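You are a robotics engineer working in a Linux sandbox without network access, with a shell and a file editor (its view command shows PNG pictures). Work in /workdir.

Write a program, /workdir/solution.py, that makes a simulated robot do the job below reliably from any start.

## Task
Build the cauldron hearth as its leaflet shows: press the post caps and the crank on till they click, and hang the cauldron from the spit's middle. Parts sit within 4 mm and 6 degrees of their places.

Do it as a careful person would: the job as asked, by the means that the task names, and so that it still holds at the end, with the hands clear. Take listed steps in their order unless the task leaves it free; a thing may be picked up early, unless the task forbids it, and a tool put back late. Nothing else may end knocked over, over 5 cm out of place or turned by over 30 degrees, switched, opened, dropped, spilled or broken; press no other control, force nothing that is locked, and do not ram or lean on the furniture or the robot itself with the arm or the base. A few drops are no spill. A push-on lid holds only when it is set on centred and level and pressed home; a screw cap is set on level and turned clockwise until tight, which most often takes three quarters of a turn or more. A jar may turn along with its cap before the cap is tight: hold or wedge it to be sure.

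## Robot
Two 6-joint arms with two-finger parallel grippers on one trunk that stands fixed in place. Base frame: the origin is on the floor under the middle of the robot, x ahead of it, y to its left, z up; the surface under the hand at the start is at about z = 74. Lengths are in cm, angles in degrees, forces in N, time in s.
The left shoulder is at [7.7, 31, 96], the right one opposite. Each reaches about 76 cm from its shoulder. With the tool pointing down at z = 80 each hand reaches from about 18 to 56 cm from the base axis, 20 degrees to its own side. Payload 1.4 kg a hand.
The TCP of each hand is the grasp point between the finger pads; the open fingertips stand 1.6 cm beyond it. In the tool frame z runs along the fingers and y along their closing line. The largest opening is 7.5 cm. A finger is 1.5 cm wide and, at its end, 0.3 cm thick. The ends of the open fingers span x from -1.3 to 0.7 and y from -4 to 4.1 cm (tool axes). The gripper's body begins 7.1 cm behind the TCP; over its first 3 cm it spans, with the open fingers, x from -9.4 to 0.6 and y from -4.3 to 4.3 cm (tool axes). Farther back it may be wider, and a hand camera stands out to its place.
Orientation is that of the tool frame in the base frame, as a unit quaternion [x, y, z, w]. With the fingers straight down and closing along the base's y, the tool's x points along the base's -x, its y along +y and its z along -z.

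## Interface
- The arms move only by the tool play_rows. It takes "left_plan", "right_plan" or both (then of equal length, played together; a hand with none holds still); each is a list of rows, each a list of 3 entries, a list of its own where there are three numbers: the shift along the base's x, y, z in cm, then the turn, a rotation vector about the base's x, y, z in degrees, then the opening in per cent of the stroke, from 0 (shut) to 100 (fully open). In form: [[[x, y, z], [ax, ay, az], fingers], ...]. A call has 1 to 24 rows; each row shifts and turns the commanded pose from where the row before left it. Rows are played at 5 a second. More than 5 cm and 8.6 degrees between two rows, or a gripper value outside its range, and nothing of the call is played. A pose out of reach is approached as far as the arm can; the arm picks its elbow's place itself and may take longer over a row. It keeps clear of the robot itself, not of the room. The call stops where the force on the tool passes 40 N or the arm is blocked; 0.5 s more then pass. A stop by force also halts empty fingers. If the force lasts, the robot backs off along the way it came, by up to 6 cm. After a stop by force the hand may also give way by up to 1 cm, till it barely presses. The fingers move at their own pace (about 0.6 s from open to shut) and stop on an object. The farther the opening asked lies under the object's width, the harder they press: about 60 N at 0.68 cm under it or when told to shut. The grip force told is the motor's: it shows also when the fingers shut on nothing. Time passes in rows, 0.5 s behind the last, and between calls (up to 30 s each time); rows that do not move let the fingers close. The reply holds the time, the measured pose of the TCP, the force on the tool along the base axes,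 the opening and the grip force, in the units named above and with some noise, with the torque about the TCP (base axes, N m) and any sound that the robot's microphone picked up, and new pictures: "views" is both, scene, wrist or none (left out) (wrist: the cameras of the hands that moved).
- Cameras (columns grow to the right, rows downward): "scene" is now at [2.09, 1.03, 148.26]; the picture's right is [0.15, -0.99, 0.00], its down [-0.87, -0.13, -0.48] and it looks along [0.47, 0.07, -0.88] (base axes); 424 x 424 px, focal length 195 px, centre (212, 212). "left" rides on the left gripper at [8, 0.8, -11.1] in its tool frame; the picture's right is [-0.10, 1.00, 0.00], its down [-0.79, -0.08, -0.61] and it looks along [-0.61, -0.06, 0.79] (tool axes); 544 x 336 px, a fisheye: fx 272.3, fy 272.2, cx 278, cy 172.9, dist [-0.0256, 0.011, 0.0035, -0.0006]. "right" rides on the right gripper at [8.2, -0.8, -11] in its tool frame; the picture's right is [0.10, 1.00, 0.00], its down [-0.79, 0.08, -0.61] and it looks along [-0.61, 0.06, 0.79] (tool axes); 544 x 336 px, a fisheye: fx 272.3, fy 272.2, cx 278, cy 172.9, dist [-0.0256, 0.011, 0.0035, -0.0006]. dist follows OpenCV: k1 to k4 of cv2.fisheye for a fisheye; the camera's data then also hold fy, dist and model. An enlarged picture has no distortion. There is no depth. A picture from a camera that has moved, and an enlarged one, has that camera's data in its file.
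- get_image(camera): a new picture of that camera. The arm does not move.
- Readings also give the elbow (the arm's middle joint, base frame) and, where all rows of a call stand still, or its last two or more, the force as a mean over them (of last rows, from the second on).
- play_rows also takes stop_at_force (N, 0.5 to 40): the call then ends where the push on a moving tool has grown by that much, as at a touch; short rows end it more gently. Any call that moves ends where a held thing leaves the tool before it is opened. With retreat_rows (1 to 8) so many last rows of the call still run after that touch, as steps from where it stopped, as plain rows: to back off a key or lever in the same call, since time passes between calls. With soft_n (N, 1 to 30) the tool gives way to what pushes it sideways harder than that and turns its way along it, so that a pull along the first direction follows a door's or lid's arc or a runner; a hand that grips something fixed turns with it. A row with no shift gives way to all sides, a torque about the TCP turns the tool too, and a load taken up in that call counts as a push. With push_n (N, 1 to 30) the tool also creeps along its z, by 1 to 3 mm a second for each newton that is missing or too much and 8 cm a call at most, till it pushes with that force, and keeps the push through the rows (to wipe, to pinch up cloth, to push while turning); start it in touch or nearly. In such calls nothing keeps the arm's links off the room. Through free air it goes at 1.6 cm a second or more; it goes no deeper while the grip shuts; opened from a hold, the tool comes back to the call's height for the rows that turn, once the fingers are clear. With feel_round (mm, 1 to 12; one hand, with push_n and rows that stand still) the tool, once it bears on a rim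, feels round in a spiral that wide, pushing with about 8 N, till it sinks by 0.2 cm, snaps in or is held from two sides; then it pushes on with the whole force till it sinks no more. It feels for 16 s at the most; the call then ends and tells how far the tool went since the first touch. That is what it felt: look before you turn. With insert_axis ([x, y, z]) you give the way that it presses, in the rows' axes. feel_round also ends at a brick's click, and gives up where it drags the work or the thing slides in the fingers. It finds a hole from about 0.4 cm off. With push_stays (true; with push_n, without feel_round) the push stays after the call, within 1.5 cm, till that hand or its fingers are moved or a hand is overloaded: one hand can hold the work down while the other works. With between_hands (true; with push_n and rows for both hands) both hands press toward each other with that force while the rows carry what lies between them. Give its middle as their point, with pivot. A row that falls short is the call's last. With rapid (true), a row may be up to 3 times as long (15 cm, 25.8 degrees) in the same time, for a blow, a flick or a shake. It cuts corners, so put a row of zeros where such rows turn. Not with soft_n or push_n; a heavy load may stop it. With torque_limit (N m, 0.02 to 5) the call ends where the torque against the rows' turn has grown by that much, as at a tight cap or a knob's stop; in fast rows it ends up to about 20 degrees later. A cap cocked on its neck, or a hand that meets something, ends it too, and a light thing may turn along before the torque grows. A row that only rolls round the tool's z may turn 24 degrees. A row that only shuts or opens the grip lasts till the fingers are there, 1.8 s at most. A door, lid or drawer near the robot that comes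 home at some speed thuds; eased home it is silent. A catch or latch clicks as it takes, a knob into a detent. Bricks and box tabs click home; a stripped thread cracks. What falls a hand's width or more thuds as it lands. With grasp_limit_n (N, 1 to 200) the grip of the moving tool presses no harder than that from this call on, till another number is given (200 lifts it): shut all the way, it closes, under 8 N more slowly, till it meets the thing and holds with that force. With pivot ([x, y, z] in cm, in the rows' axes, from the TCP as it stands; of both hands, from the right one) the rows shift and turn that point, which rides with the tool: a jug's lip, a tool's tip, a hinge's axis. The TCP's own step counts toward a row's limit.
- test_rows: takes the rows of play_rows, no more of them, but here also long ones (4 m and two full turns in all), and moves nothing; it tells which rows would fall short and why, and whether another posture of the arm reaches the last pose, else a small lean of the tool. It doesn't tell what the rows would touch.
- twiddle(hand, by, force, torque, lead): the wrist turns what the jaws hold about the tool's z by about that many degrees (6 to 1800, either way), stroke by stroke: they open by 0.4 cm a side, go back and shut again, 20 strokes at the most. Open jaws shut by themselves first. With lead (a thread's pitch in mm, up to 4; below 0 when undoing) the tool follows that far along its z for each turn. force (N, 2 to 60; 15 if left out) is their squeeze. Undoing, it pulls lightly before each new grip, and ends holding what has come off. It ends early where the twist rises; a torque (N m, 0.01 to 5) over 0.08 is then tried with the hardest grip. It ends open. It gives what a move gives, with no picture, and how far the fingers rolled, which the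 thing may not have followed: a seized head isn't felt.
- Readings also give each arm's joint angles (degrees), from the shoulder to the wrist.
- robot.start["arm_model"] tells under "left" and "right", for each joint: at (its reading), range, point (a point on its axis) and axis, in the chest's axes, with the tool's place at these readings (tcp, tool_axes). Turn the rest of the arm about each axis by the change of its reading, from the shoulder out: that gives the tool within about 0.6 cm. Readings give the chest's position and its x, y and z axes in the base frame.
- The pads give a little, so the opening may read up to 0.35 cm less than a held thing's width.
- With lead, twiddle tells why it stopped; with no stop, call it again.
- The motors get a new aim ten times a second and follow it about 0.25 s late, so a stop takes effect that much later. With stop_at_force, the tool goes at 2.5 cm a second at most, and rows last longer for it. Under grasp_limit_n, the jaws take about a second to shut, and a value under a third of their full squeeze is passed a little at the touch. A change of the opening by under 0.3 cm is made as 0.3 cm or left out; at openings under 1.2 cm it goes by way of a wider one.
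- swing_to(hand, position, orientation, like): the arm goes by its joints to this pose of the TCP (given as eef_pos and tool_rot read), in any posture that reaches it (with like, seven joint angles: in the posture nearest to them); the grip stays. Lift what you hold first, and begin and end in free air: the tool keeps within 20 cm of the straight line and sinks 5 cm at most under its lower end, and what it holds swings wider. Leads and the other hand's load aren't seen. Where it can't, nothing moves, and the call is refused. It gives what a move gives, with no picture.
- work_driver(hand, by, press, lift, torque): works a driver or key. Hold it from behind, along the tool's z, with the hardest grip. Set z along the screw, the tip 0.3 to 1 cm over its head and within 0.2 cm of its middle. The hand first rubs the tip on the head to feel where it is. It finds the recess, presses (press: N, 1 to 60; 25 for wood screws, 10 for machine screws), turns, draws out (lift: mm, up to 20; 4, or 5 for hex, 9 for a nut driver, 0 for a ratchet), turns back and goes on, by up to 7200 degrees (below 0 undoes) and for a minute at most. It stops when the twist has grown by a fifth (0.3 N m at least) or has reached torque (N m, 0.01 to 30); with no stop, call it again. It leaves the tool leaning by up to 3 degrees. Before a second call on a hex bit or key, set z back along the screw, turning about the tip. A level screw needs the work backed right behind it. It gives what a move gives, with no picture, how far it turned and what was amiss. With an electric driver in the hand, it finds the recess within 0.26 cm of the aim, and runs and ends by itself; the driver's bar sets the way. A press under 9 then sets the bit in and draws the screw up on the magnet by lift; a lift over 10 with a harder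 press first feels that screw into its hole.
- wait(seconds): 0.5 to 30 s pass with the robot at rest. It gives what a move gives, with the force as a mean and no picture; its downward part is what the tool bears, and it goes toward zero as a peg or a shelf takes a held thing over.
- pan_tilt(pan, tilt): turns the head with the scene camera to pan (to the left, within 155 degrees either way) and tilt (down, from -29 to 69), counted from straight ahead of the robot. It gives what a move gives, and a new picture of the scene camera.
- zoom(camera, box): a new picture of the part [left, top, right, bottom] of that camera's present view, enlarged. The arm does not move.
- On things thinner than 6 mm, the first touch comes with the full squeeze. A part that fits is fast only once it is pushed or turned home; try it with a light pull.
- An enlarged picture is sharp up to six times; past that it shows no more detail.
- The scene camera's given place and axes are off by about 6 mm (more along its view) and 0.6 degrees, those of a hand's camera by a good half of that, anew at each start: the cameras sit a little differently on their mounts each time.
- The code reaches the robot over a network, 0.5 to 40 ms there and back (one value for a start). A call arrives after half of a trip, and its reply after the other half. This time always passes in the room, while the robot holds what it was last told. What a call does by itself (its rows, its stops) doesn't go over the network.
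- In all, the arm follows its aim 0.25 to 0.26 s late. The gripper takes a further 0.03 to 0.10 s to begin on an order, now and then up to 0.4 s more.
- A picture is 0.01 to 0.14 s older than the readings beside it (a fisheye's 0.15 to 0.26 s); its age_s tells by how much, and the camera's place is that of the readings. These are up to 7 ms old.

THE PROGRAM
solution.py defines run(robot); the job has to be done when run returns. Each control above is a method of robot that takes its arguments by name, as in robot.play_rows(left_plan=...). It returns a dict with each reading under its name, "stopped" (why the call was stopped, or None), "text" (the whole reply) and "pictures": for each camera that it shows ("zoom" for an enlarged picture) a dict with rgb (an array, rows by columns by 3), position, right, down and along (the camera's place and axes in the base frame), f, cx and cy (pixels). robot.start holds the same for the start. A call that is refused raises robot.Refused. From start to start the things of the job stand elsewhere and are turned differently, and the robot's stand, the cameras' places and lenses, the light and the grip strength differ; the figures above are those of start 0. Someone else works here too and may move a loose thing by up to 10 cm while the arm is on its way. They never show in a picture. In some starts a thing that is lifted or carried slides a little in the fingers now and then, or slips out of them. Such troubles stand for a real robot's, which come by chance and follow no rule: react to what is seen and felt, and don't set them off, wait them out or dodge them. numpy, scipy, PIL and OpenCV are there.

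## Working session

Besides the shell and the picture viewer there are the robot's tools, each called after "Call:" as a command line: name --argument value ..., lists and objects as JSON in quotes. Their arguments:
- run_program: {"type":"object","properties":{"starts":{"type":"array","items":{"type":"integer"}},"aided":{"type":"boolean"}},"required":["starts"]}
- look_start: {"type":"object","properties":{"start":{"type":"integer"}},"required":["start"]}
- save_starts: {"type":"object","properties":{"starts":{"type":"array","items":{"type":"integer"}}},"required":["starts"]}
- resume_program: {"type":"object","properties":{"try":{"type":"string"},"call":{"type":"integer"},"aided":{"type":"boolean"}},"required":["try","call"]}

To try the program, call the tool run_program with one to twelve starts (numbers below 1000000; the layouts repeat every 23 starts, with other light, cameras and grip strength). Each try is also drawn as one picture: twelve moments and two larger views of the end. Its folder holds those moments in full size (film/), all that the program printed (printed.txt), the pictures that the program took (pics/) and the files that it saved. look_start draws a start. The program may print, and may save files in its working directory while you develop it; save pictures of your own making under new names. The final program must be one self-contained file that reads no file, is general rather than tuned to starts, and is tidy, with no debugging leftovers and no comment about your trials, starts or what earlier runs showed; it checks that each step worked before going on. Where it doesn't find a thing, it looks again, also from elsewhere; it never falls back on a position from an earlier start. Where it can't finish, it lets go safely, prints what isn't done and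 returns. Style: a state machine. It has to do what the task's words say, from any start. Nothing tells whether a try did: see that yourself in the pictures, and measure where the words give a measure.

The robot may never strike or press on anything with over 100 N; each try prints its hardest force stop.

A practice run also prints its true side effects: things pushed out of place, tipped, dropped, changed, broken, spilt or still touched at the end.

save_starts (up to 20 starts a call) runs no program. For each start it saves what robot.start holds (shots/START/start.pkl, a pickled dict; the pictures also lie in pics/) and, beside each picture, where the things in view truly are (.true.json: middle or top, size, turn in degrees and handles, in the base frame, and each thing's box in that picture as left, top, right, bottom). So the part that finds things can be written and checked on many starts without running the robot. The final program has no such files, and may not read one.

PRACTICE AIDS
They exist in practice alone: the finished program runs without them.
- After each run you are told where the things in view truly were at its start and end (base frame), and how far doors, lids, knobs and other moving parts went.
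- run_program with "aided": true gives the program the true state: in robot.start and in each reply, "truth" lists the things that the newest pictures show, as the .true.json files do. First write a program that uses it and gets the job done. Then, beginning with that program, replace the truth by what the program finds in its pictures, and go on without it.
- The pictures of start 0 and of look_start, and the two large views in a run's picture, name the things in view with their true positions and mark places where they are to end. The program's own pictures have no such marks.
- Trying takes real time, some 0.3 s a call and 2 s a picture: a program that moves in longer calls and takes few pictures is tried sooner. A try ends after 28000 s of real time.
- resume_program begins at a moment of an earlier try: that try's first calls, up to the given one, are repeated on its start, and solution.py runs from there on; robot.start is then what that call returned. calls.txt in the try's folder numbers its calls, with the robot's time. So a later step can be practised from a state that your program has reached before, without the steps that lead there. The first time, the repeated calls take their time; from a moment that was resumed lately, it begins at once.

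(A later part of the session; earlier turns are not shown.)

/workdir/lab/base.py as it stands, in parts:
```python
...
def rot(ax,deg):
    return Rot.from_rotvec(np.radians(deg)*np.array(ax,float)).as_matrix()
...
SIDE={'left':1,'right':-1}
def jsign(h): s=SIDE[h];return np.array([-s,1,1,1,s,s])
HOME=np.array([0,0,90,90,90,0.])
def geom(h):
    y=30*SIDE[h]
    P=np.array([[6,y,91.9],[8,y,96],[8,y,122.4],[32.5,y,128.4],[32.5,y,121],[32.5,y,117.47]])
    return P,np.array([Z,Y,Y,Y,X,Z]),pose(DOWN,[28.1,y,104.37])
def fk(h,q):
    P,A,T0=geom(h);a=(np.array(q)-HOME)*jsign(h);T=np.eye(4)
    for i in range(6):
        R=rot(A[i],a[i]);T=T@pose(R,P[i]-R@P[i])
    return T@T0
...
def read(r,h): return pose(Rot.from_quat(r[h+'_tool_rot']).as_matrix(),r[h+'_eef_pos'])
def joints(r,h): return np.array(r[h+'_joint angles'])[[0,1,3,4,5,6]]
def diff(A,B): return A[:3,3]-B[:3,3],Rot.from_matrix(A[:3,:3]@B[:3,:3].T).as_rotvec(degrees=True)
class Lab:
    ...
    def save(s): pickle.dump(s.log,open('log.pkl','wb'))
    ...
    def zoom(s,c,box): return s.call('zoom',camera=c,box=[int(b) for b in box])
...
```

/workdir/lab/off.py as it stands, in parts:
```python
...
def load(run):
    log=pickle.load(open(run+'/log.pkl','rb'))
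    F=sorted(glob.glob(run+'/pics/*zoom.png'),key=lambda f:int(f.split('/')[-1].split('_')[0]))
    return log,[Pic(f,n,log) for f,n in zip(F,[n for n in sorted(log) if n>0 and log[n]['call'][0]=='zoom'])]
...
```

```bash
cd /workdir
mkdir -p src; cat > src/10_geometry.py <<'EOF'
# ---------------------------------------------------------------- geometry

EX, EY, EZ = np.eye(3)


def unit(v):
    v = np.asarray(v, float)
    return v / np.maximum(np.linalg.norm(v, axis=-1, keepdims=True), 1e-12)


def turn(axis, degrees):
    return cv2.Rodrigues(unit(axis) * np.radians(degrees))[0]


def rotvec(R):
    return Rotation.from_matrix(R).as_rotvec()


def turn_onto(a, b):
    """The shortest rotation that takes direction a to direction b."""
    a, b = unit(a), unit(b)
    axis = np.cross(a, b)
    if np.linalg.norm(axis) < 1e-9:
        axis = np.cross(a, EX if abs(a[0]) < 0.9 else EY)
    return turn(axis, angle(a, b))


def angle(a, b):
    return float(np.degrees(np.arccos(np.clip(unit(a) @ unit(b), -1, 1))))


def pose(R=None, p=(0, 0, 0)):
    T = np.eye(4)
    if R is not None:
        T[:3, :3] = R
    T[:3, 3] = p
    return T


def shift(*p):
    return pose(None, np.ravel(p))


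def inverse(T):
    return pose(T[:3, :3].T, -T[:3, :3].T @ T[:3, 3])


def carry(T, points):
    return np.asarray(points, float) @ T[:3, :3].T + T[:3, 3]


def twist(A, B):
    """Shift (cm) and turn (radians) that take pose B to pose A, in the outer axes."""
    return np.r_[A[:3, 3] - B[:3, 3], rotvec(A[:3, :3] @ B[:3, :3].T)]


def nudge(T, x):
    return pose(cv2.Rodrigues(np.array(x[3:], float))[0] @ T[:3, :3], T[:3, 3] + x[:3])


def gap(A, B):
    """Distance (cm) and angle (degrees) between two poses."""
    x = twist(A, B)
    return float(np.linalg.norm(x[:3])), float(np.degrees(np.linalg.norm(x[3:])))


def spread(cm, degrees, axes=None):
    """Covariance of a pose; either figure may be given for each of the three axes."""
    sigma = np.r_[np.broadcast_to(cm, 3), np.radians(np.broadcast_to(degrees, 3))]
    M = np.kron(np.eye(2), np.eye(3) if axes is None else axes)
    return (M * sigma ** 2) @ M.T


class Solid:
    """A convex piece of a shape."""

    def __init__(self, points, colour):
        hull = ConvexHull(points)
        self.colour = colour
        self.points = hull.points[hull.vertices]
        _, first, face = np.unique(np.round(hull.equations, 3) + 0.0, axis=0,
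                                   return_index=True, return_inverse=True)
        face = face.ravel()
        self.planes = hull.equations[first]
        self.centre = (self.points.min(0) + self.points.max(0)) / 2
        self.radius = np.linalg.norm(self.points - self.centre, axis=1).max()
        edges = []
        for f, neighbours in enumerate(hull.neighbors):
            for k, g in enumerate(neighbours):
                if f < g and face[f] != face[g]:
                    a, b = hull.points[np.delete(hull.simplices[f], k)]
                    edges += pieces(a, b, hull.equations[f, :3], hull.equations[g, :3])
        self.edges = np.array(edges)


def pieces(a, b, n0, n1):
    """An edge with its two face normals, cut into lengths of 3 cm at most."""
    ends = np.linspace(a, b, int(np.linalg.norm(np.subtract(b, a)) / 3) + 2)
    return [np.array([p, q, n0, n1], float) for p, q in zip(ends, ends[1:])]


def circle(radius, z=0.0, n=24, centre=(0, 0), phase=0.0):
    a = np.radians(phase) + np.arange(n) * 2 * np.pi / n
    return np.c_[centre[0] + radius * np.cos(a), centre[1] + radius * np.sin(a), np.full(n, z)]


def rectangle(x, y, z, centre=(0, 0)):
    return np.array([[centre[0] + i * x / 2, centre[1] + j * y / 2, z]
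                     for i, j in ((1, 1), (-1, 1), (-1, -1), (1, -1))])


def box(x, y, z, colour, T=None):
    """A block between the given limits on each axis."""
    corners = [[i, j, k] for i in x for j in y for k in z]
    return Solid(carry(pose() if T is None else T, corners), colour)


def lathe(profile, colour, T=None, n=24):
    """A body of revolution about z, from (radius, z) pairs."""
    points = np.vstack([circle(r, z, n) if r else [[0, 0, z]] for r, z in profile])
    return Solid(carry(pose() if T is None else T, points), colour)


def ball(radius, height, centre, colour, n=16):
    a = np.linspace(0, np.pi, n // 2 + 1)
    profile = [(round(radius * np.sin(t), 9), height * np.cos(t)) for t in a]
    return lathe(profile, colour, shift(centre), n)


def rod(a, b, radius, colour, n=16):
    d = np.subtract(b, a)
    return lathe([(radius, 0), (radius, np.linalg.norm(d))], colour, pose(turn_onto(EZ, d), a), n)


OUTLINE, RIM, JOINT = range(3)


def mark(points, normal=EZ, kind=RIM, closed=True):
    """Lines on a face: the rim of a hole (listed anticlockwise) or a dark joint."""
    points = list(points)
    ends = zip(points, points[1:] + points[:1] if closed else points[1:])
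    return [(e, kind) for a, b in ends for e in pieces(a, b, normal, normal)]


class Shape:
    """Convex pieces and the lines drawn on them."""

    def __init__(self, solids, marks=()):
        self.solids = solids
        self.points = np.vstack([s.points for s in solids])
        self.centre = (self.points.min(0) + self.points.max(0)) / 2
        self.radius = np.linalg.norm(self.points - self.centre, axis=1).max()
        self.edges = np.concatenate([s.edges for s in solids] + [e[None] for e, _ in marks])
        self.kind = np.array([OUTLINE for s in solids for _ in s.edges] + [k for _, k in marks])
        self.owner = np.array([i for i, s in enumerate(solids) for _ in s.edges] + [-1] * len(marks))
        self.sharp = (self.edges[:, 2] * self.edges[:, 3]).sum(1) < 0.6

    def blocks(self, eye, points, margin=0.0):
        """Which sight lines from eye to the points (in the shape's frame) pass through it."""
        length = np.linalg.norm(points - eye, axis=1)
        rays = (points - eye) / length[:, None]
        length = length - 0.04 - 2 * margin
        hit = np.zeros(len(points), bool)
        for s in self.solids:
            to = s.centre - eye
            along = rays @ to
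            reach = s.radius + margin
            near = np.flatnonzero(~hit & (to @ to - along ** 2 < reach ** 2) & (along - reach < length))
            if len(near):
                height = s.planes[:, :3] @ eye + s.planes[:, 3] - margin + 0.01
                slope = rays[near] @ s.planes[:, :3].T
                t = -height / np.where(np.abs(slope) < 1e-9, 1e-9, slope)
                enter = np.where(slope < 0, t, 0).max(1)
                leave = np.where(slope >= 0, t, np.inf).min(1)
                hit[near] = enter < np.minimum(leave, length[near])
        return hit

    def distance(self, points, limit=2.0):
        """About how far each point (in the shape's frame) lies outside it, up to a limit."""
        best = np.full(len(points), limit)
        close = np.flatnonzero(((points - self.centre) ** 2).sum(1) < (self.radius + limit) ** 2)
        for s in self.solids if len(close) else ():
            near = close[((points[close] - s.centre) ** 2).sum(1) < (s.radius + limit) ** 2]
            if len(near):
                d = (points[near] @ s.planes[:, :3].T + s.planes[:, 3]).max(1)
                best[near] = np.minimum(best[near], d)
        return best


class Frame:
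    """A pose, perhaps riding on another one, with the shape that sits there."""

    def __init__(self, T, parent=None, shape=None, margin=0.0):
        self.local, self.parent, self.shape, self.margin = T, parent, shape, margin

    @property
    def T(self):
        return self.local if self.parent is None else self.parent.T @ self.local

    @T.setter
    def T(self, T):
        self.local = T if self.parent is None else inverse(self.parent.T) @ T

    def attach(self, parent):
        T = self.T
        self.parent = parent
        self.T = T

    def rides_on(self, other):
        return self is other or (self.parent is not None and self.parent.rides_on(other))


EOF
cat > src/20_vision.py <<'EOF'
# ---------------------------------------------------------------- fitting shapes to pictures

# Log colour is split into brightness and two tints; tints count more, as shadows leave them alone.
TINTS = np.array([[1 / 3, 1 / 3, 1 / 3], [1.6, -1.6, 0], [0, 1.3, -1.3]], np.float32)


class View:
    """An enlarged (pinhole) picture and the frame of its camera."""

    def __init__(self, picture, camera):
        self.camera = camera
        self.rgb = np.asarray(picture["rgb"])
        self.f = picture["f"]
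        self.centre = np.array([picture["cx"], picture["cy"]]) - 0.5
        self.size = np.array(self.rgb.shape[1::-1])
        smooth = cv2.GaussianBlur(self.rgb.astype(np.float32), (0, 0), 0.8)
        self.tone = np.log(smooth + 14) @ TINTS.T

    def project(self, points):
        d = carry(inverse(self.camera.T), points)
        return self.centre + self.f * d[..., :2] / np.maximum(d[..., 2:], 0.5)

    def rays(self, pixels):
        d = np.c_[(np.atleast_2d(pixels) - self.centre) / self.f, np.ones(len(np.atleast_2d(pixels)))]
        return unit(d @ self.camera.T[:3, :3].T)

    def at_height(self, pixels, z):
        eye, d = self.camera.T[:3, 3], self.rays(pixels)
        return eye + d * ((z - eye[2]) / d[:, 2])[:, None]

    def holds(self, pixels, border=0):
        return np.all((pixels >= border) & (pixels <= self.size - 1 - border), axis=-1)

    def sample(self, pixels, image=None):
        grid = pixels.reshape(len(pixels), -1, 2).astype(np.float32)
        out = cv2.remap(self.tone if image is None else image, grid, None, cv2.INTER_LINEAR,
                        borderMode=cv2.BORDER_REPLICATE)
        return out.reshape(pixels.shape[:-1] + out.shape[2:])

    def hidden(self, points, bodies):
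        hit = np.zeros(len(points), bool)
        eye = self.camera.T[:3, 3]
        length = np.linalg.norm(points - eye, axis=1)
        rays = (points - eye) / length[:, None]
        for body in bodies:
            T, reach = body.T, body.shape.radius + body.margin
            to = carry(T, body.shape.centre) - eye
            along = rays @ to
            near = np.flatnonzero(~hit & (to @ to - along ** 2 < reach ** 2) & (along - reach < length))
            if len(near):
                back = inverse(T)
                hit[near] = body.shape.blocks(carry(back, eye), carry(back, points[near]), body.margin)
        return hit


class Edges:
    """Points on the edges of a body that a view should show."""

    def __init__(self, view, body, others, most=260):
        self.view, self.body = view, body
        shape, T = body.shape, body.T
        e = shape.edges
        eye = carry(inverse(T), view.camera.T[:3, 3])
        facing = (unit(eye - e[:, 0])[:, None] * e[:, 2:]).sum(2)
        contour = (facing[:, 0] > 0) != (facing[:, 1] > 0)
        drawn = shape.sharp | (shape.kind != OUTLINE)
        chosen = np.flatnonzero(contour | (drawn & (facing.min(1) > 0.15)))
        ends = view.project(carry(T, e[chosen, :2]))
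        length = np.linalg.norm(ends[:, 1] - ends[:, 0], axis=1)
        length *= view.holds(ends, -60).any(1) & (length < 900)
        total = np.cumsum(length)
        self.step = max(3.0, length.sum() / most)
        at = np.arange(self.step / 2, length.sum(), self.step)
        k = np.minimum(np.searchsorted(total, at), len(total) - 1)
        part = ((total[k] - at) / length[k])[:, None]
        index = chosen[k]
        points = e[index, 0] * part + e[index, 1] * (1 - part)
        sight = unit(points - eye)
        outward = unit(e[index, 2] + e[index, 3])
        across = unit(np.cross(sight, e[index, 1] - e[index, 0]))
        across *= np.where(contour[index] & ((across * outward).sum(1) < 0), -1, 1)[:, None]
        smooth = contour[index] & ~shape.sharp[index]
        across[smooth] = unit(outward - sight * (outward * sight).sum(1, keepdims=True))[smooth]
        world = carry(T, points)
        keep = view.holds(view.project(world), 3)
        self.framed = int(keep.sum())
        keep[keep] = ~shape.blocks(eye, points[keep])
        self.own = int(keep.sum())
        keep[keep] = ~view.hidden(world[keep], [b for b in others if b is not body])
        self.points, self.across = points[keep], across[keep]
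        self.kind, self.contour = shape.kind[index][keep], contour[index][keep]
        self.owner = shape.owner[index][keep]
        self.place()

    def __len__(self):
        return len(self.points)

    def place(self):
        """Project the points and the directions across their edges."""
        T = self.body.T
        self.world = carry(T, self.points)
        self.pixels = self.view.project(self.world)
        along = np.cross(self.across @ T[:3, :3].T, unit(self.world - self.view.camera.T[:3, 3]))
        self.tangent = unit(self.view.project(self.world + 0.01 * along) - self.pixels)
        normal = self.tangent[:, ::-1] * [1, -1]
        outward = self.view.project(self.world + 0.01 * self.across @ T[:3, :3].T) - self.pixels
        self.normal = normal * np.sign((normal * outward).sum(1, keepdims=True))

    def response(self, pixels, reach):
        """How much the picture looks like each point's edge, pixel by pixel across it."""
        steps = np.arange(-reach - 4, reach + 5)[None, :, None, None]
        side = np.array([-1.5, 0, 1.5])[None, None, :, None]
        grid = pixels[:, None, None] + steps * self.normal[:, None, None] + side * self.tangent[:, None, None]
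        tone = self.view.sample(grid).mean(2)
        out = np.linalg.norm(tone[:, 5:-3] - tone[:, 3:-5], axis=2)
        joint = self.kind == JOINT
        if joint.any():
            grey = tone[joint, :, 0]
            middle = (grey[:, 3:-5] + 2 * grey[:, 4:-4] + grey[:, 5:-3]) / 4
            sides = (grey[:, :-8] + grey[:, 1:-7] + grey[:, 7:-1] + grey[:, 8:]) / 4
            out[joint] = 1.5 * np.maximum(sides - middle, 0)
        return out

    def measure(self, reach):
        """Pick for each point the likeliest edge within reach; note where and how clear it is."""
        r = self.response(self.pixels, reach + 1)
        mid = r[:, 1:-1]
        peak = (mid >= r[:, :-2]) & (mid > r[:, 2:])
        steps = np.arange(-reach, reach + 1)
        worth = peak * mid / (mid + 0.2) * np.exp(-0.5 * (steps / (0.6 * reach)) ** 2)
        k = worth.argmax(1)
        i = np.arange(len(k))
        a, b, c = r[i, k], r[i, k + 1], r[i, k + 2]
        offset = steps[k] + np.clip(0.5 * (a - c) / np.minimum(a - 2 * b + c, -1e-6), -0.5, 0.5)
        self.found = self.pixels + offset[:, None] * self.normal
        self.clear = np.clip((b - 0.035) / 0.09, 0, 1) * (worth[i, k] > 0)
        self.weight = self.clear * worth[i, k] / (worth.sum(1) + 1e-6) * np.where(
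            self.contour | (self.kind != OUTLINE), 1.0, 0.4)

    def miss(self):
        return ((self.pixels - self.found) * self.normal).sum(1)

    def pull(self):
        """How each point's miss grows as the point moves in the room."""
        C = self.view.camera.T
        d = carry(inverse(C), self.world)
        n = self.normal
        g = np.c_[n, -(n * d[:, :2]).sum(1) / d[:, 2]] * (self.view.f / d[:, 2:])
        return g @ C[:3, :3].T

    def support(self, within=1.5):
        """The share of the outline, rims and joints that lies on an edge of the picture."""
        main = self.contour | (self.kind != OUTLINE)
        if main.sum() < 4:
            return 0.0
        return float((self.clear * np.exp(-0.5 * (self.miss() / within) ** 2))[main].mean())


class Free:
    """A frame that a fit may move, with what is known of it beforehand."""

    def __init__(self, frame, covariance, mean=None):
        self.frame, self.prior = frame, np.linalg.inv(covariance)
        self.mean = frame.local.copy() if mean is None else mean

    def centre(self):
        return self.mean if self.frame.parent is None else self.frame.parent.T @ self.mean


def fit(sights, free, others, reaches=(10, 7, 5, 3, 3), most=260):
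    """Move the free frames till the bodies' edges lie on those of the pictures.

    sights are (view, body) pairs; others are the bodies that may stand in front.
    Returns the edges of each sight; each Free gets the covariance that is left."""
    size = 6 * len(free)
    edges = []
    for reach in reaches:
        edges = [Edges(view, body, others, most) for view, body in sights]
        seen = [e for e in edges if len(e)]
        for e in seen:
            e.measure(reach)
        for _ in range(3 if free else 0):
            H, b = np.zeros((size, size)), np.zeros(size)
            for i, v in enumerate(free):
                s = slice(6 * i, 6 * i + 6)
                H[s, s] = v.prior
                b[s] = v.prior @ twist(v.frame.T, v.centre())
            for e in seen:
                miss, pull = e.miss(), e.pull()
                J = np.zeros((len(e), size))
                for i, v in enumerate(free):
                    sign = int(e.body.rides_on(v.frame)) - int(e.view.camera.rides_on(v.frame))
                    if sign:
                        J[:, 6 * i:6 * i + 6] = sign * np.c_[pull, np.cross(e.world - v.frame.T[:3, 3], pull)]
                noise = 0.5 + 0.25 * reach
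                w = e.weight / (1 + (miss / (0.2 + 0.3 * reach)) ** 2) ** 2 / noise ** 2 * min(1, e.step / 8)
                H += (J.T * w) @ J
                b += J.T @ (w * miss)
            C = np.linalg.inv(H)
            x = -C @ b
            for i, v in enumerate(free):
                s = slice(6 * i, 6 * i + 6)
                v.frame.T, v.covariance = nudge(v.frame.T, x[s]), C[s, s]
            for e in seen:
                e.place()
    return edges


def best_shift(edges, reach, doubt=None):
    """The shift (pixels) within reach that lays all these edges of one view on the picture's."""
    edges = [e for e in edges if len(e)]
    if not edges:
        return np.zeros(2)
    view = edges[0].view
    scale = max(1, int(np.ceil(reach / 9)))
    tone = cv2.GaussianBlur(view.tone, (0, 0), 0.6 * scale)
    du = cv2.Sobel(tone, -1, 1, 0, ksize=1) * scale
    dv = cv2.Sobel(tone, -1, 0, 1, ksize=1) * scale
    steps = np.arange(-9, 10) * scale
    shifts = np.stack(np.meshgrid(steps, steps), -1).reshape(-1, 2)
    score = np.zeros(len(shifts))
    for e in edges:
        use = e.kind != JOINT
        if use.any():
            grid, n = e.pixels[use, None] + shifts, e.normal[use, None, None]
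            a, b = view.sample(grid, du), view.sample(grid, dv)
            across = np.linalg.norm(a * n[..., 0] + b * n[..., 1], axis=2)
            along = np.linalg.norm(a * n[..., 1] - b * n[..., 0], axis=2)
            r = np.maximum(across - along, 0)
            score += e.step * (r / (r + 0.15)).sum(0)
    score *= np.exp(-0.5 * (shifts ** 2).sum(1) / (doubt or 2.0 * reach) ** 2)
    return shifts[score.argmax()].astype(float)


def take_shift(edges, pixels, free):
    """Move one free frame, as its prior likes best, so that these edges shift by so many pixels."""
    e = max(edges, key=len)
    if not len(e):
        return
    C = e.view.camera.T
    point = e.world.mean(0)
    d = carry(inverse(C), point)
    g = np.c_[np.eye(2), -d[:2] / d[2]] * e.view.f / d[2] @ C[:3, :3].T
    J = np.c_[g, np.cross(point - free.frame.T[:3, 3], g)] * (1 if e.body.rides_on(free.frame) else -1)
    P = np.linalg.inv(free.prior)
    free.frame.T = nudge(free.frame.T, P @ J.T @ np.linalg.solve(J @ P @ J.T + np.eye(2), pixels))


EOF
cat > src/00_head.py <<'EOF'
import cv2
import numpy as np
from scipy.spatial import ConvexHull
from scipy.spatial.transform import Rotation

EOF
cat > lab/v.py <<'EOF'
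import glob,pickle,sys
for _f in ('00_head','10_geometry','20_vision'):
    exec(compile(open(f'/workdir/src/{_f}.py').read(),_f,'exec'))
from PIL import Image
np.set_printoptions(precision=2,suppress=True,linewidth=170)
def loadv(run):
    log=pickle.load(open(run+'/log.pkl','rb'))
    F=sorted(glob.glob(run+'/pics/*zoom.png'),key=lambda f:int(f.split('/')[-1].split('_')[0]));out=[]
    for f,n in zip(F,[n for n in sorted(log) if n>0 and log[n]['call'][0]=='zoom']):
        e=log[n];c=dict(e['pictures']['zoom']);c['rgb']=np.array(Image.open(f).convert('RGB'))
        T=pose(Rotation.from_matrix(np.c_[c['right'],c['down'],c['along']]).as_matrix(),c['position'])
        v=View(c,Frame(T));v.T0=T.copy();v.cam=e['call'][1]['camera'];v.state=e['state'];v.n=n;v.tag=e.get('tag');out.append(v)
    return log,out
def draw(view,edges,scale=2,crop=None,pad=25):
    im=cv2.resize(view.rgb,None,fx=scale,fy=scale,interpolation=cv2.INTER_CUBIC)
    for e in edges:
        if e.view is not view or not len(e): continue
        good=np.abs(e.miss())<1.2 if hasattr(e,'found') else np.ones(len(e),bool)
        for p,g in zip(e.pixels,good):
            cv2.circle(im,tuple(np.round(((p+.5)*scale-.5)*16).astype(int)),14,(0,255,255) if g else (255,0,255),-1,cv2.LINE_AA,4)
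    if crop:
        P=np.vstack([e.pixels for e in edges if e.view is view and len(e)]);lo=np.maximum((P.min(0)-pad)*scale,0).astype(int);hi=((P.max(0)+pad)*scale).astype(int)
        im=im[lo[1]:hi[1],lo[0]:hi[0]]
    return im
def sheet(ims,fn,cols=3,size=None):
    if size: ims=[cv2.resize(i,None,fx=size/max(i.shape[:2]),fy=size/max(i.shape[:2]),interpolation=cv2.INTER_AREA if size<max(i.shape[:2]) else cv2.INTER_CUBIC) for i in ims]
    w=max(i.shape[1] for i in ims);h=max(i.shape[0] for i in ims);M=np.zeros((h*((len(ims)+cols-1)//cols),w*cols,3),np.uint8)
    for k,i in enumerate(ims): M[k//cols*h:k//cols*h+i.shape[0],k%cols*w:k%cols*w+i.shape[1]]=i
    Image.fromarray(M).save(fn)
def slab_shape(th=2.2,joints=True):
    marks=mark(circle(1.88,0,12,(2.8,0)))+mark(circle(.54,0,12,(-4.8,-3)))+mark(circle(.54,0,12,(-4.4,-9)))
    for y in (7.5,-7.5): marks+=mark(rectangle(2.06,1.26,0,(2.8,y)))
    holes=[(2.8,0,2.1),(2.8,7.5,1.4),(2.8,-7.5,1.4),(-4.8,-3,.8),(-4.4,-9,.8)]
    lines=[((x,y,0),(x,y+1,0)) for x in (4.44,2.22,0,-2.22,-6.58) for y in np.arange(-11.5,11,1.)]
    for row,(a,b) in enumerate(zip([7.5,6.6,4.4,2.2,0,-2.2,-4.4,-6.6],[6.6,4.4,2.2,0,-2.2,-4.4,-6.6,-7.5])):
        lines+=[((a-.2,y,0),(b+.2,y,0)) for y in (np.arange(-9,10,3.) if row%2==0 else np.arange(-10.5,11,3.))]
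    for a,b in lines if joints else ():
        if all(np.hypot(p[0]-x,p[1]-y)>r for p in (a,b) for x,y,r in holes): marks+=mark([a,b],kind=JOINT,closed=False)
    return Shape([box((-7.5,7.5),(-12,12),(-th,0),'stone')]+[rod((x,y,0),(x,y,4.6-th),.2,'black',8) for x in(-2.78,-6.02) for y in(8.25,4.85)],marks)
EOF
cat > o3.py <<'EOF'
from lab.v import *
import time
res={}
for run in ('runs/005_start7','runs/005_start30'):
    log,V=loadv(run);slab=Frame(shift(43.3,2,77.1),shape=slab_shape());ims=[]
    for v in V:
        t=time.time();best=None
        for rz in ((0,) if v.cam=='scene' else (0,-3,3)):
            v.camera.T=v.T0@pose(turn(EZ,rz));fr=Free(v.camera,spread(1,4),v.T0)
            e=[Edges(v,slab,[])];take_shift(e,best_shift(e,45),fr)
            e=[Edges(v,slab,[])];take_shift(e,best_shift(e,9),fr)
            e=fit([(v,slab)],[fr],[],(12,9,7,5,3,2),600)
            if best is None or e[0].support()>best[0]: best=(e[0].support(),v.camera.T,e,fr.covariance)
        v.camera.T=best[1];x=twist(v.camera.T,v.T0)
        res[run,v.n]=(v.cam,v.T0,v.camera.T,v.state,best[0],best[3])
        if run.endswith('7') and v.n%3==0:print(v.n,v.cam,'%.2f'%best[0],x[:3],np.degrees(x[3:]),np.sqrt(np.diag(best[3]))[:3],'%.2f'%(time.time()-t))
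        ims.append(draw(v,best[2],1))
    print(np.array([r[4] for k,r in res.items() if k[0]==run]))
pickle.dump(res,open('v/cal.pkl','wb'));sheet([ims[i] for i in (0,2,3,33)],'v/a.png',2)
EOF
python3 o3.py
```

```text
12 left 0.79 [ 0.61 -0.33  0.5 ] [ 2.58 -0.73 -4.85] [0.13 0.07 0.06] 0.18
18 left 0.73 [-0.62  0.52 -0.73] [ 2.47 -2.54 -4.73] [0.08 0.16 0.09] 0.18
24 left 0.88 [ 0.82 -0.08  0.4 ] [ 2.17 -1.59 -4.81] [0.11 0.07 0.07] 0.17
30 left 0.94 [-0.19  0.44 -0.5 ] [ 1.56 -2.44 -4.85] [0.07 0.05 0.04] 0.19
36 left 0.93 [ 0.91 -0.02  0.3 ] [ 2.1  -1.52 -4.84] [0.08 0.06 0.05] 0.18
42 left 0.87 [ 0.13  0.44 -0.17] [ 2.2  -1.48 -4.93] [0.07 0.09 0.07] 0.20
48 left 0.81 [-0.26  0.66 -0.68] [ 3.01 -2.53 -4.24] [0.07 0.12 0.08] 0.20
54 left 0.90 [ 0.66 -0.06  0.3 ] [ 2.58 -2.38 -4.75] [0.07 0.05 0.05] 0.20
63 right 0.75 [ 0.34 -0.07  0.24] [-1.4   0.08  0.55] [0.09 0.1  0.1 ] 0.23
69 right 0.95 [ 0.24 -0.21  0.05] [-1.23  0.23  0.55] [0.1  0.09 0.06] 0.21
75 right 0.92 [ 0.13 -0.15  0.1 ] [-1.69  0.18  0.48] [0.03 0.05 0.03] 0.22
81 right 0.91 [0.36 0.03 0.32] [-1.51  0.23  0.43] [0.07 0.04 0.04] 0.21
87 right 0.79 [ 0.27 -0.43  0.15] [-1.71  0.01  0.08] [0.04 0.07 0.07] 0.22
93 right 0.77 [ 0.22 -0.27 -0.1 ] [-1.67 -0.02  0.19] [0.07 0.14 0.09] 0.22
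99 right 0.92 [ 0.36 -0.29  0.15] [-1.52  0.26  0.21] [0.03 0.04 0.02] 0.21
105 right 0.80 [ 0.32 -0.12  0.19] [-1.59 -0.16  0.44] [0.04 0.05 0.06] 0.23
111 right 0.80 [ 0.32 -0.16  0.1 ] [-1.42  0.1   0.51] [0.09 0.11 0.09] 0.22
[0.95 0.69 0.76 0.95 0.79 0.83 0.88 0.73 0.81 0.85 0.88 0.85 0.94 0.94 0.93 0.78 0.93 0.93 0.89 0.87 0.8  0.84 0.81 0.89 0.88 0.9  0.93 0.83 0.75 0.83 0.85 0.95 0.84
 0.93 0.92 0.79 0.93 0.91 0.92 0.8  0.79 0.94 0.78 0.77 0.87 0.76 0.92 0.81 0.78 0.8  0.85 0.93 0.8  0.93]
[0.96 0.74 0.77 0.95 0.81 0.82 0.89 0.75 0.83 0.85 0.88 0.86 0.94 0.92 0.94 0.78 0.94 0.92 0.9  0.88 0.81 0.85 0.82 0.89 0.87 0.89 0.93 0.84 0.79 0.85 0.88 0.96 0.86
 0.95 0.92 0.83 0.94 0.92 0.93 0.83 0.83 0.95 0.8  0.8  0.89 0.79 0.92 0.86 0.82 0.83 0.86 0.94 0.83 0.93]
```

View /workdir/v/a.png

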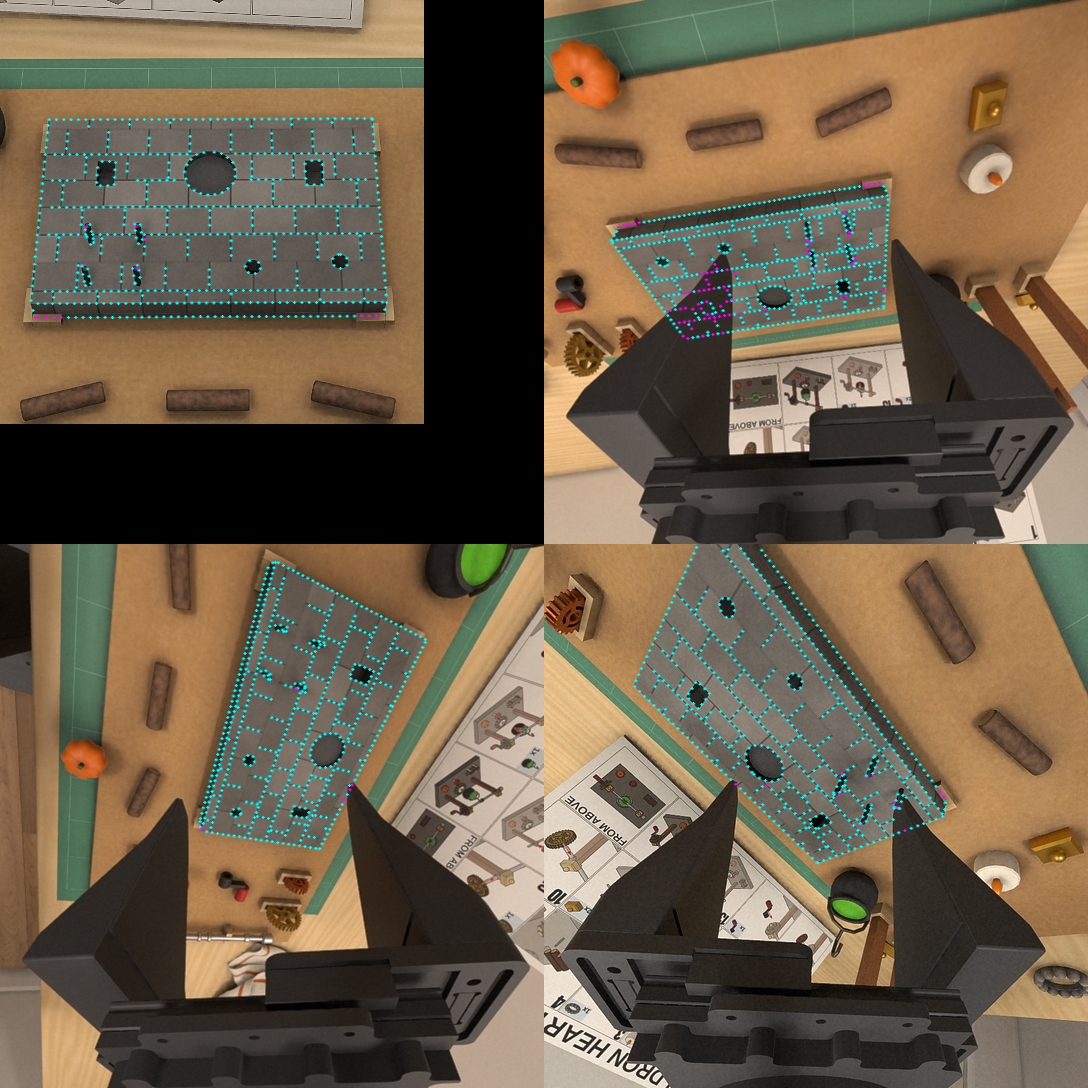

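```bash
cd /workdir; cat > o4.py <<'EOF'
import pickle,numpy as np
from lab.base import *
from lab.v import twist,nudge,inverse
from scipy.optimize import least_squares
res=pickle.load(open('v/cal.pkl','rb'))
def chain(h,q):
    P,A,T0=geom(h);a=(np.array(q)-HOME)*jsign(h);T=np.eye(4);ps=[];ax=[];Ts=[]
    for i in range(6):
        ps.append(T[:3,:3]@P[i]+T[:3,3]);ax.append(T[:3,:3]@A[i]*jsign(h)[i]);R=rot(A[i],a[i]);T=T@pose(R,P[i]-R@P[i]);Ts.append(T)
    return np.array(ps),np.array(ax),T@T0,Ts
def torque(h,q):
    ps,ax,T,Ts=chain(h,q);y=30*SIDE[h]
    com=[(1,1.5,[8,y,109]),(2,1.0,[20,y,127]),(3,.45,[33,y,124]),(4,.4,[32.5,y,118]),(5,.7,[31.5,y,112])]
    tau=np.zeros(6)
    for k,m,c in com:
        c=Ts[k][:3,:3]@c+Ts[k][:3,3]
        for i in range(k+1): tau[i]+=ax[i]@np.cross(c-ps[i],[0,0,-9.81*m])/100
    return tau
for run in ('runs/005_start7','runs/005_start30'):
  for h in SIDE:
    D=[r for k,r in res.items() if k[0]==run and r[0]==h]
    Q=[joints(r[3],h) for r in D];Tr=[read(r[3],h) for r in D];M=[inverse(t)@r[1] for t,r in zip(Tr,D)];tau=np.array([torque(h,q) for q in Q])
    dq=np.sign(np.diff(np.array([Q[0]]+Q),axis=0))
    def model(x,i,mode):
        d=x[:6].copy()
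        if mode>=1: d=d+x[18:24]*tau[i]
        if mode>=2: d=d+x[24:30]*np.tanh(tau[i]/.05)
        if mode>=3: d=d+x[30:36]*dq[i]
        T=fk(h,Q[i]+d)@inverse(fk(h,Q[i]))@Tr[i]
        T=T@nudge(M[i],x[6:12]*[1,1,1,.01745,.01745,.01745]);T[:3,3]+=x[12:15]
        return T
    for mode in range(4):
        sig=np.r_[[3]*6,[.3]*3,[.4]*3,[.05,.05,.2],[1]*3,[.5]*6,[.5]*6,[.5]*6]
        def f(x): return np.r_[np.concatenate([np.linalg.cholesky(np.linalg.inv(D[i][5]*.25+np.diag([.02**2]*3+[.001**2]*3))).T@twist(model(x,i,mode),D[i][2]) for i in range(len(D))]),x/sig]
        r=least_squares(f,np.zeros(36));x=r.x
        E=np.array([twist(model(x,i,mode)@inverse(M[i]),D[i][2]@inverse(M[i])) for i in range(len(D))])
        print(run[-2:],h,mode,'cost %.0f'%r.cost,'tcp rms',E.std(0)[:3],np.degrees(E.std(0)[3:]))
        if mode in(0,3): print('    off',x[:6],'mount',x[6:12],'base',x[12:15],*(('\n    k',x[18:24],'sgn',x[24:30],'dir',x[30:36]) if mode else ()))
print(tau.min(0),tau.max(0))
EOF
python3 o4.py
```

```text
t7 left 0 cost 420 tcp rms [0.08 0.07 0.06] [0.14 0.2  0.16]
    off [ 0.51 -0.26  1.1  -0.84  2.53 -4.53] mount [ 0.02 -0.07 -0.21 -0.21  0.05 -0.05] base [ 0.04 -0.37  0.08]
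t7 left 1 cost 354 tcp rms [0.07 0.07 0.06] [0.12 0.18 0.15]
t7 left 2 cost 332 tcp rms [0.06 0.07 0.06] [0.11 0.18 0.14]
t7 left 3 cost 250 tcp rms [0.06 0.05 0.05] [0.1  0.18 0.11]
    off [ 0.47 -0.6   1.42 -0.23  2.51 -4.51] mount [ 0.08 -0.05 -0.24 -0.24  0.    0.02] base [ 0.04 -0.4  -0.22] 
    k [-0.    0.03 -0.19  0.4  -0.72 -0.01] sgn [-0.   -0.02  0.04  0.07  0.08  0.14] dir [-0.11 -0.04 -0.02 -0.02 -0.07 -0.04]
t7 right 0 cost 319 tcp rms [0.06 0.07 0.06] [0.08 0.15 0.12]
    off [-0.02  0.17  0.61  0.09  0.75 -0.6 ] mount [-0.2  -0.08 -0.32  0.31  0.17  0.06] base [0.19 0.14 0.11]
t7 right 1 cost 271 tcp rms [0.06 0.06 0.06] [0.07 0.13 0.12]
t7 right 2 cost 262 tcp rms [0.06 0.06 0.06] [0.07 0.12 0.12]
t7 right 3 cost 172 tcp rms [0.05 0.03 0.06] [0.07 0.11 0.07]
    off [ 0.02 -0.05 -0.67  0.44  0.77 -0.55] mount [-0.22 -0.1  -0.27  0.25  0.08  0.04] base [0.16 0.12 0.01] 
    k [-0.    0.03  0.17  0.22  0.17  0.01] sgn [-0.   -0.   -0.02  0.08  0.02  0.08] dir [-0.11 -0.03 -0.01 -0.02 -0.03  0.01]
30 left 0 cost 435 tcp rms [0.07 0.07 0.05] [0.16 0.18 0.16]
    off [ 0.53 -0.06  0.98 -0.85  2.45 -4.51] mount [-0.36  0.23  0.38 -0.03  0.5  -0.13] base [ 0.1  -0.32  0.17]
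30 left 1 cost 370 tcp rms [0.06 0.07 0.05] [0.14 0.15 0.16]
30 left 2 cost 341 tcp rms [0.06 0.07 0.05] [0.13 0.15 0.14]
30 left 3 cost 260 tcp rms [0.06 0.05 0.05] [0.12 0.14 0.11]
    off [ 0.49 -0.49  1.77 -0.13  2.42 -4.48] mount [-0.3   0.25  0.36 -0.06  0.44 -0.07] base [ 0.11 -0.36 -0.2 ] 
    k [ 0.    0.03 -0.29  0.39 -0.74 -0.  ] sgn [ 0.   -0.01  0.05  0.07  0.09  0.22] dir [-0.1  -0.04 -0.02 -0.05 -0.07 -0.01]
30 right 0 cost 365 tcp rms [0.08 0.08 0.06] [0.08 0.16 0.13]
    off [ 0.    0.22  0.38  0.33  0.7  -0.59] mount [-0.05 -0.01  0.12  0.15 -0.09  0.01] base [0.22 0.1  0.05]
30 right 1 cost 320 tcp rms [0.08 0.07 0.06] [0.07 0.12 0.13]
30 right 2 cost 313 tcp rms [0.08 0.07 0.06] [0.06 0.11 0.13]
30 right 3 cost 159 tcp rms [0.05 0.03 0.06] [0.06 0.11 0.07]
    off [ 0.05  0.14 -0.79  0.65  0.71 -0.53] mount [-0.06 -0.04  0.16  0.11 -0.17 -0.02] base [ 0.16  0.06 -0.03] 
    k [-0.    0.02  0.13  0.25  0.23  0.  ] sgn [-0.    0.   -0.02  0.08  0.04 -0.01] dir [-0.14 -0.02 -0.   -0.01 -0.01  0.01]
[ 0.    6.57  4.92 -0.17 -0.23 -0.02] [ 0.   12.28  5.45  0.81  0.29  0.02]
```

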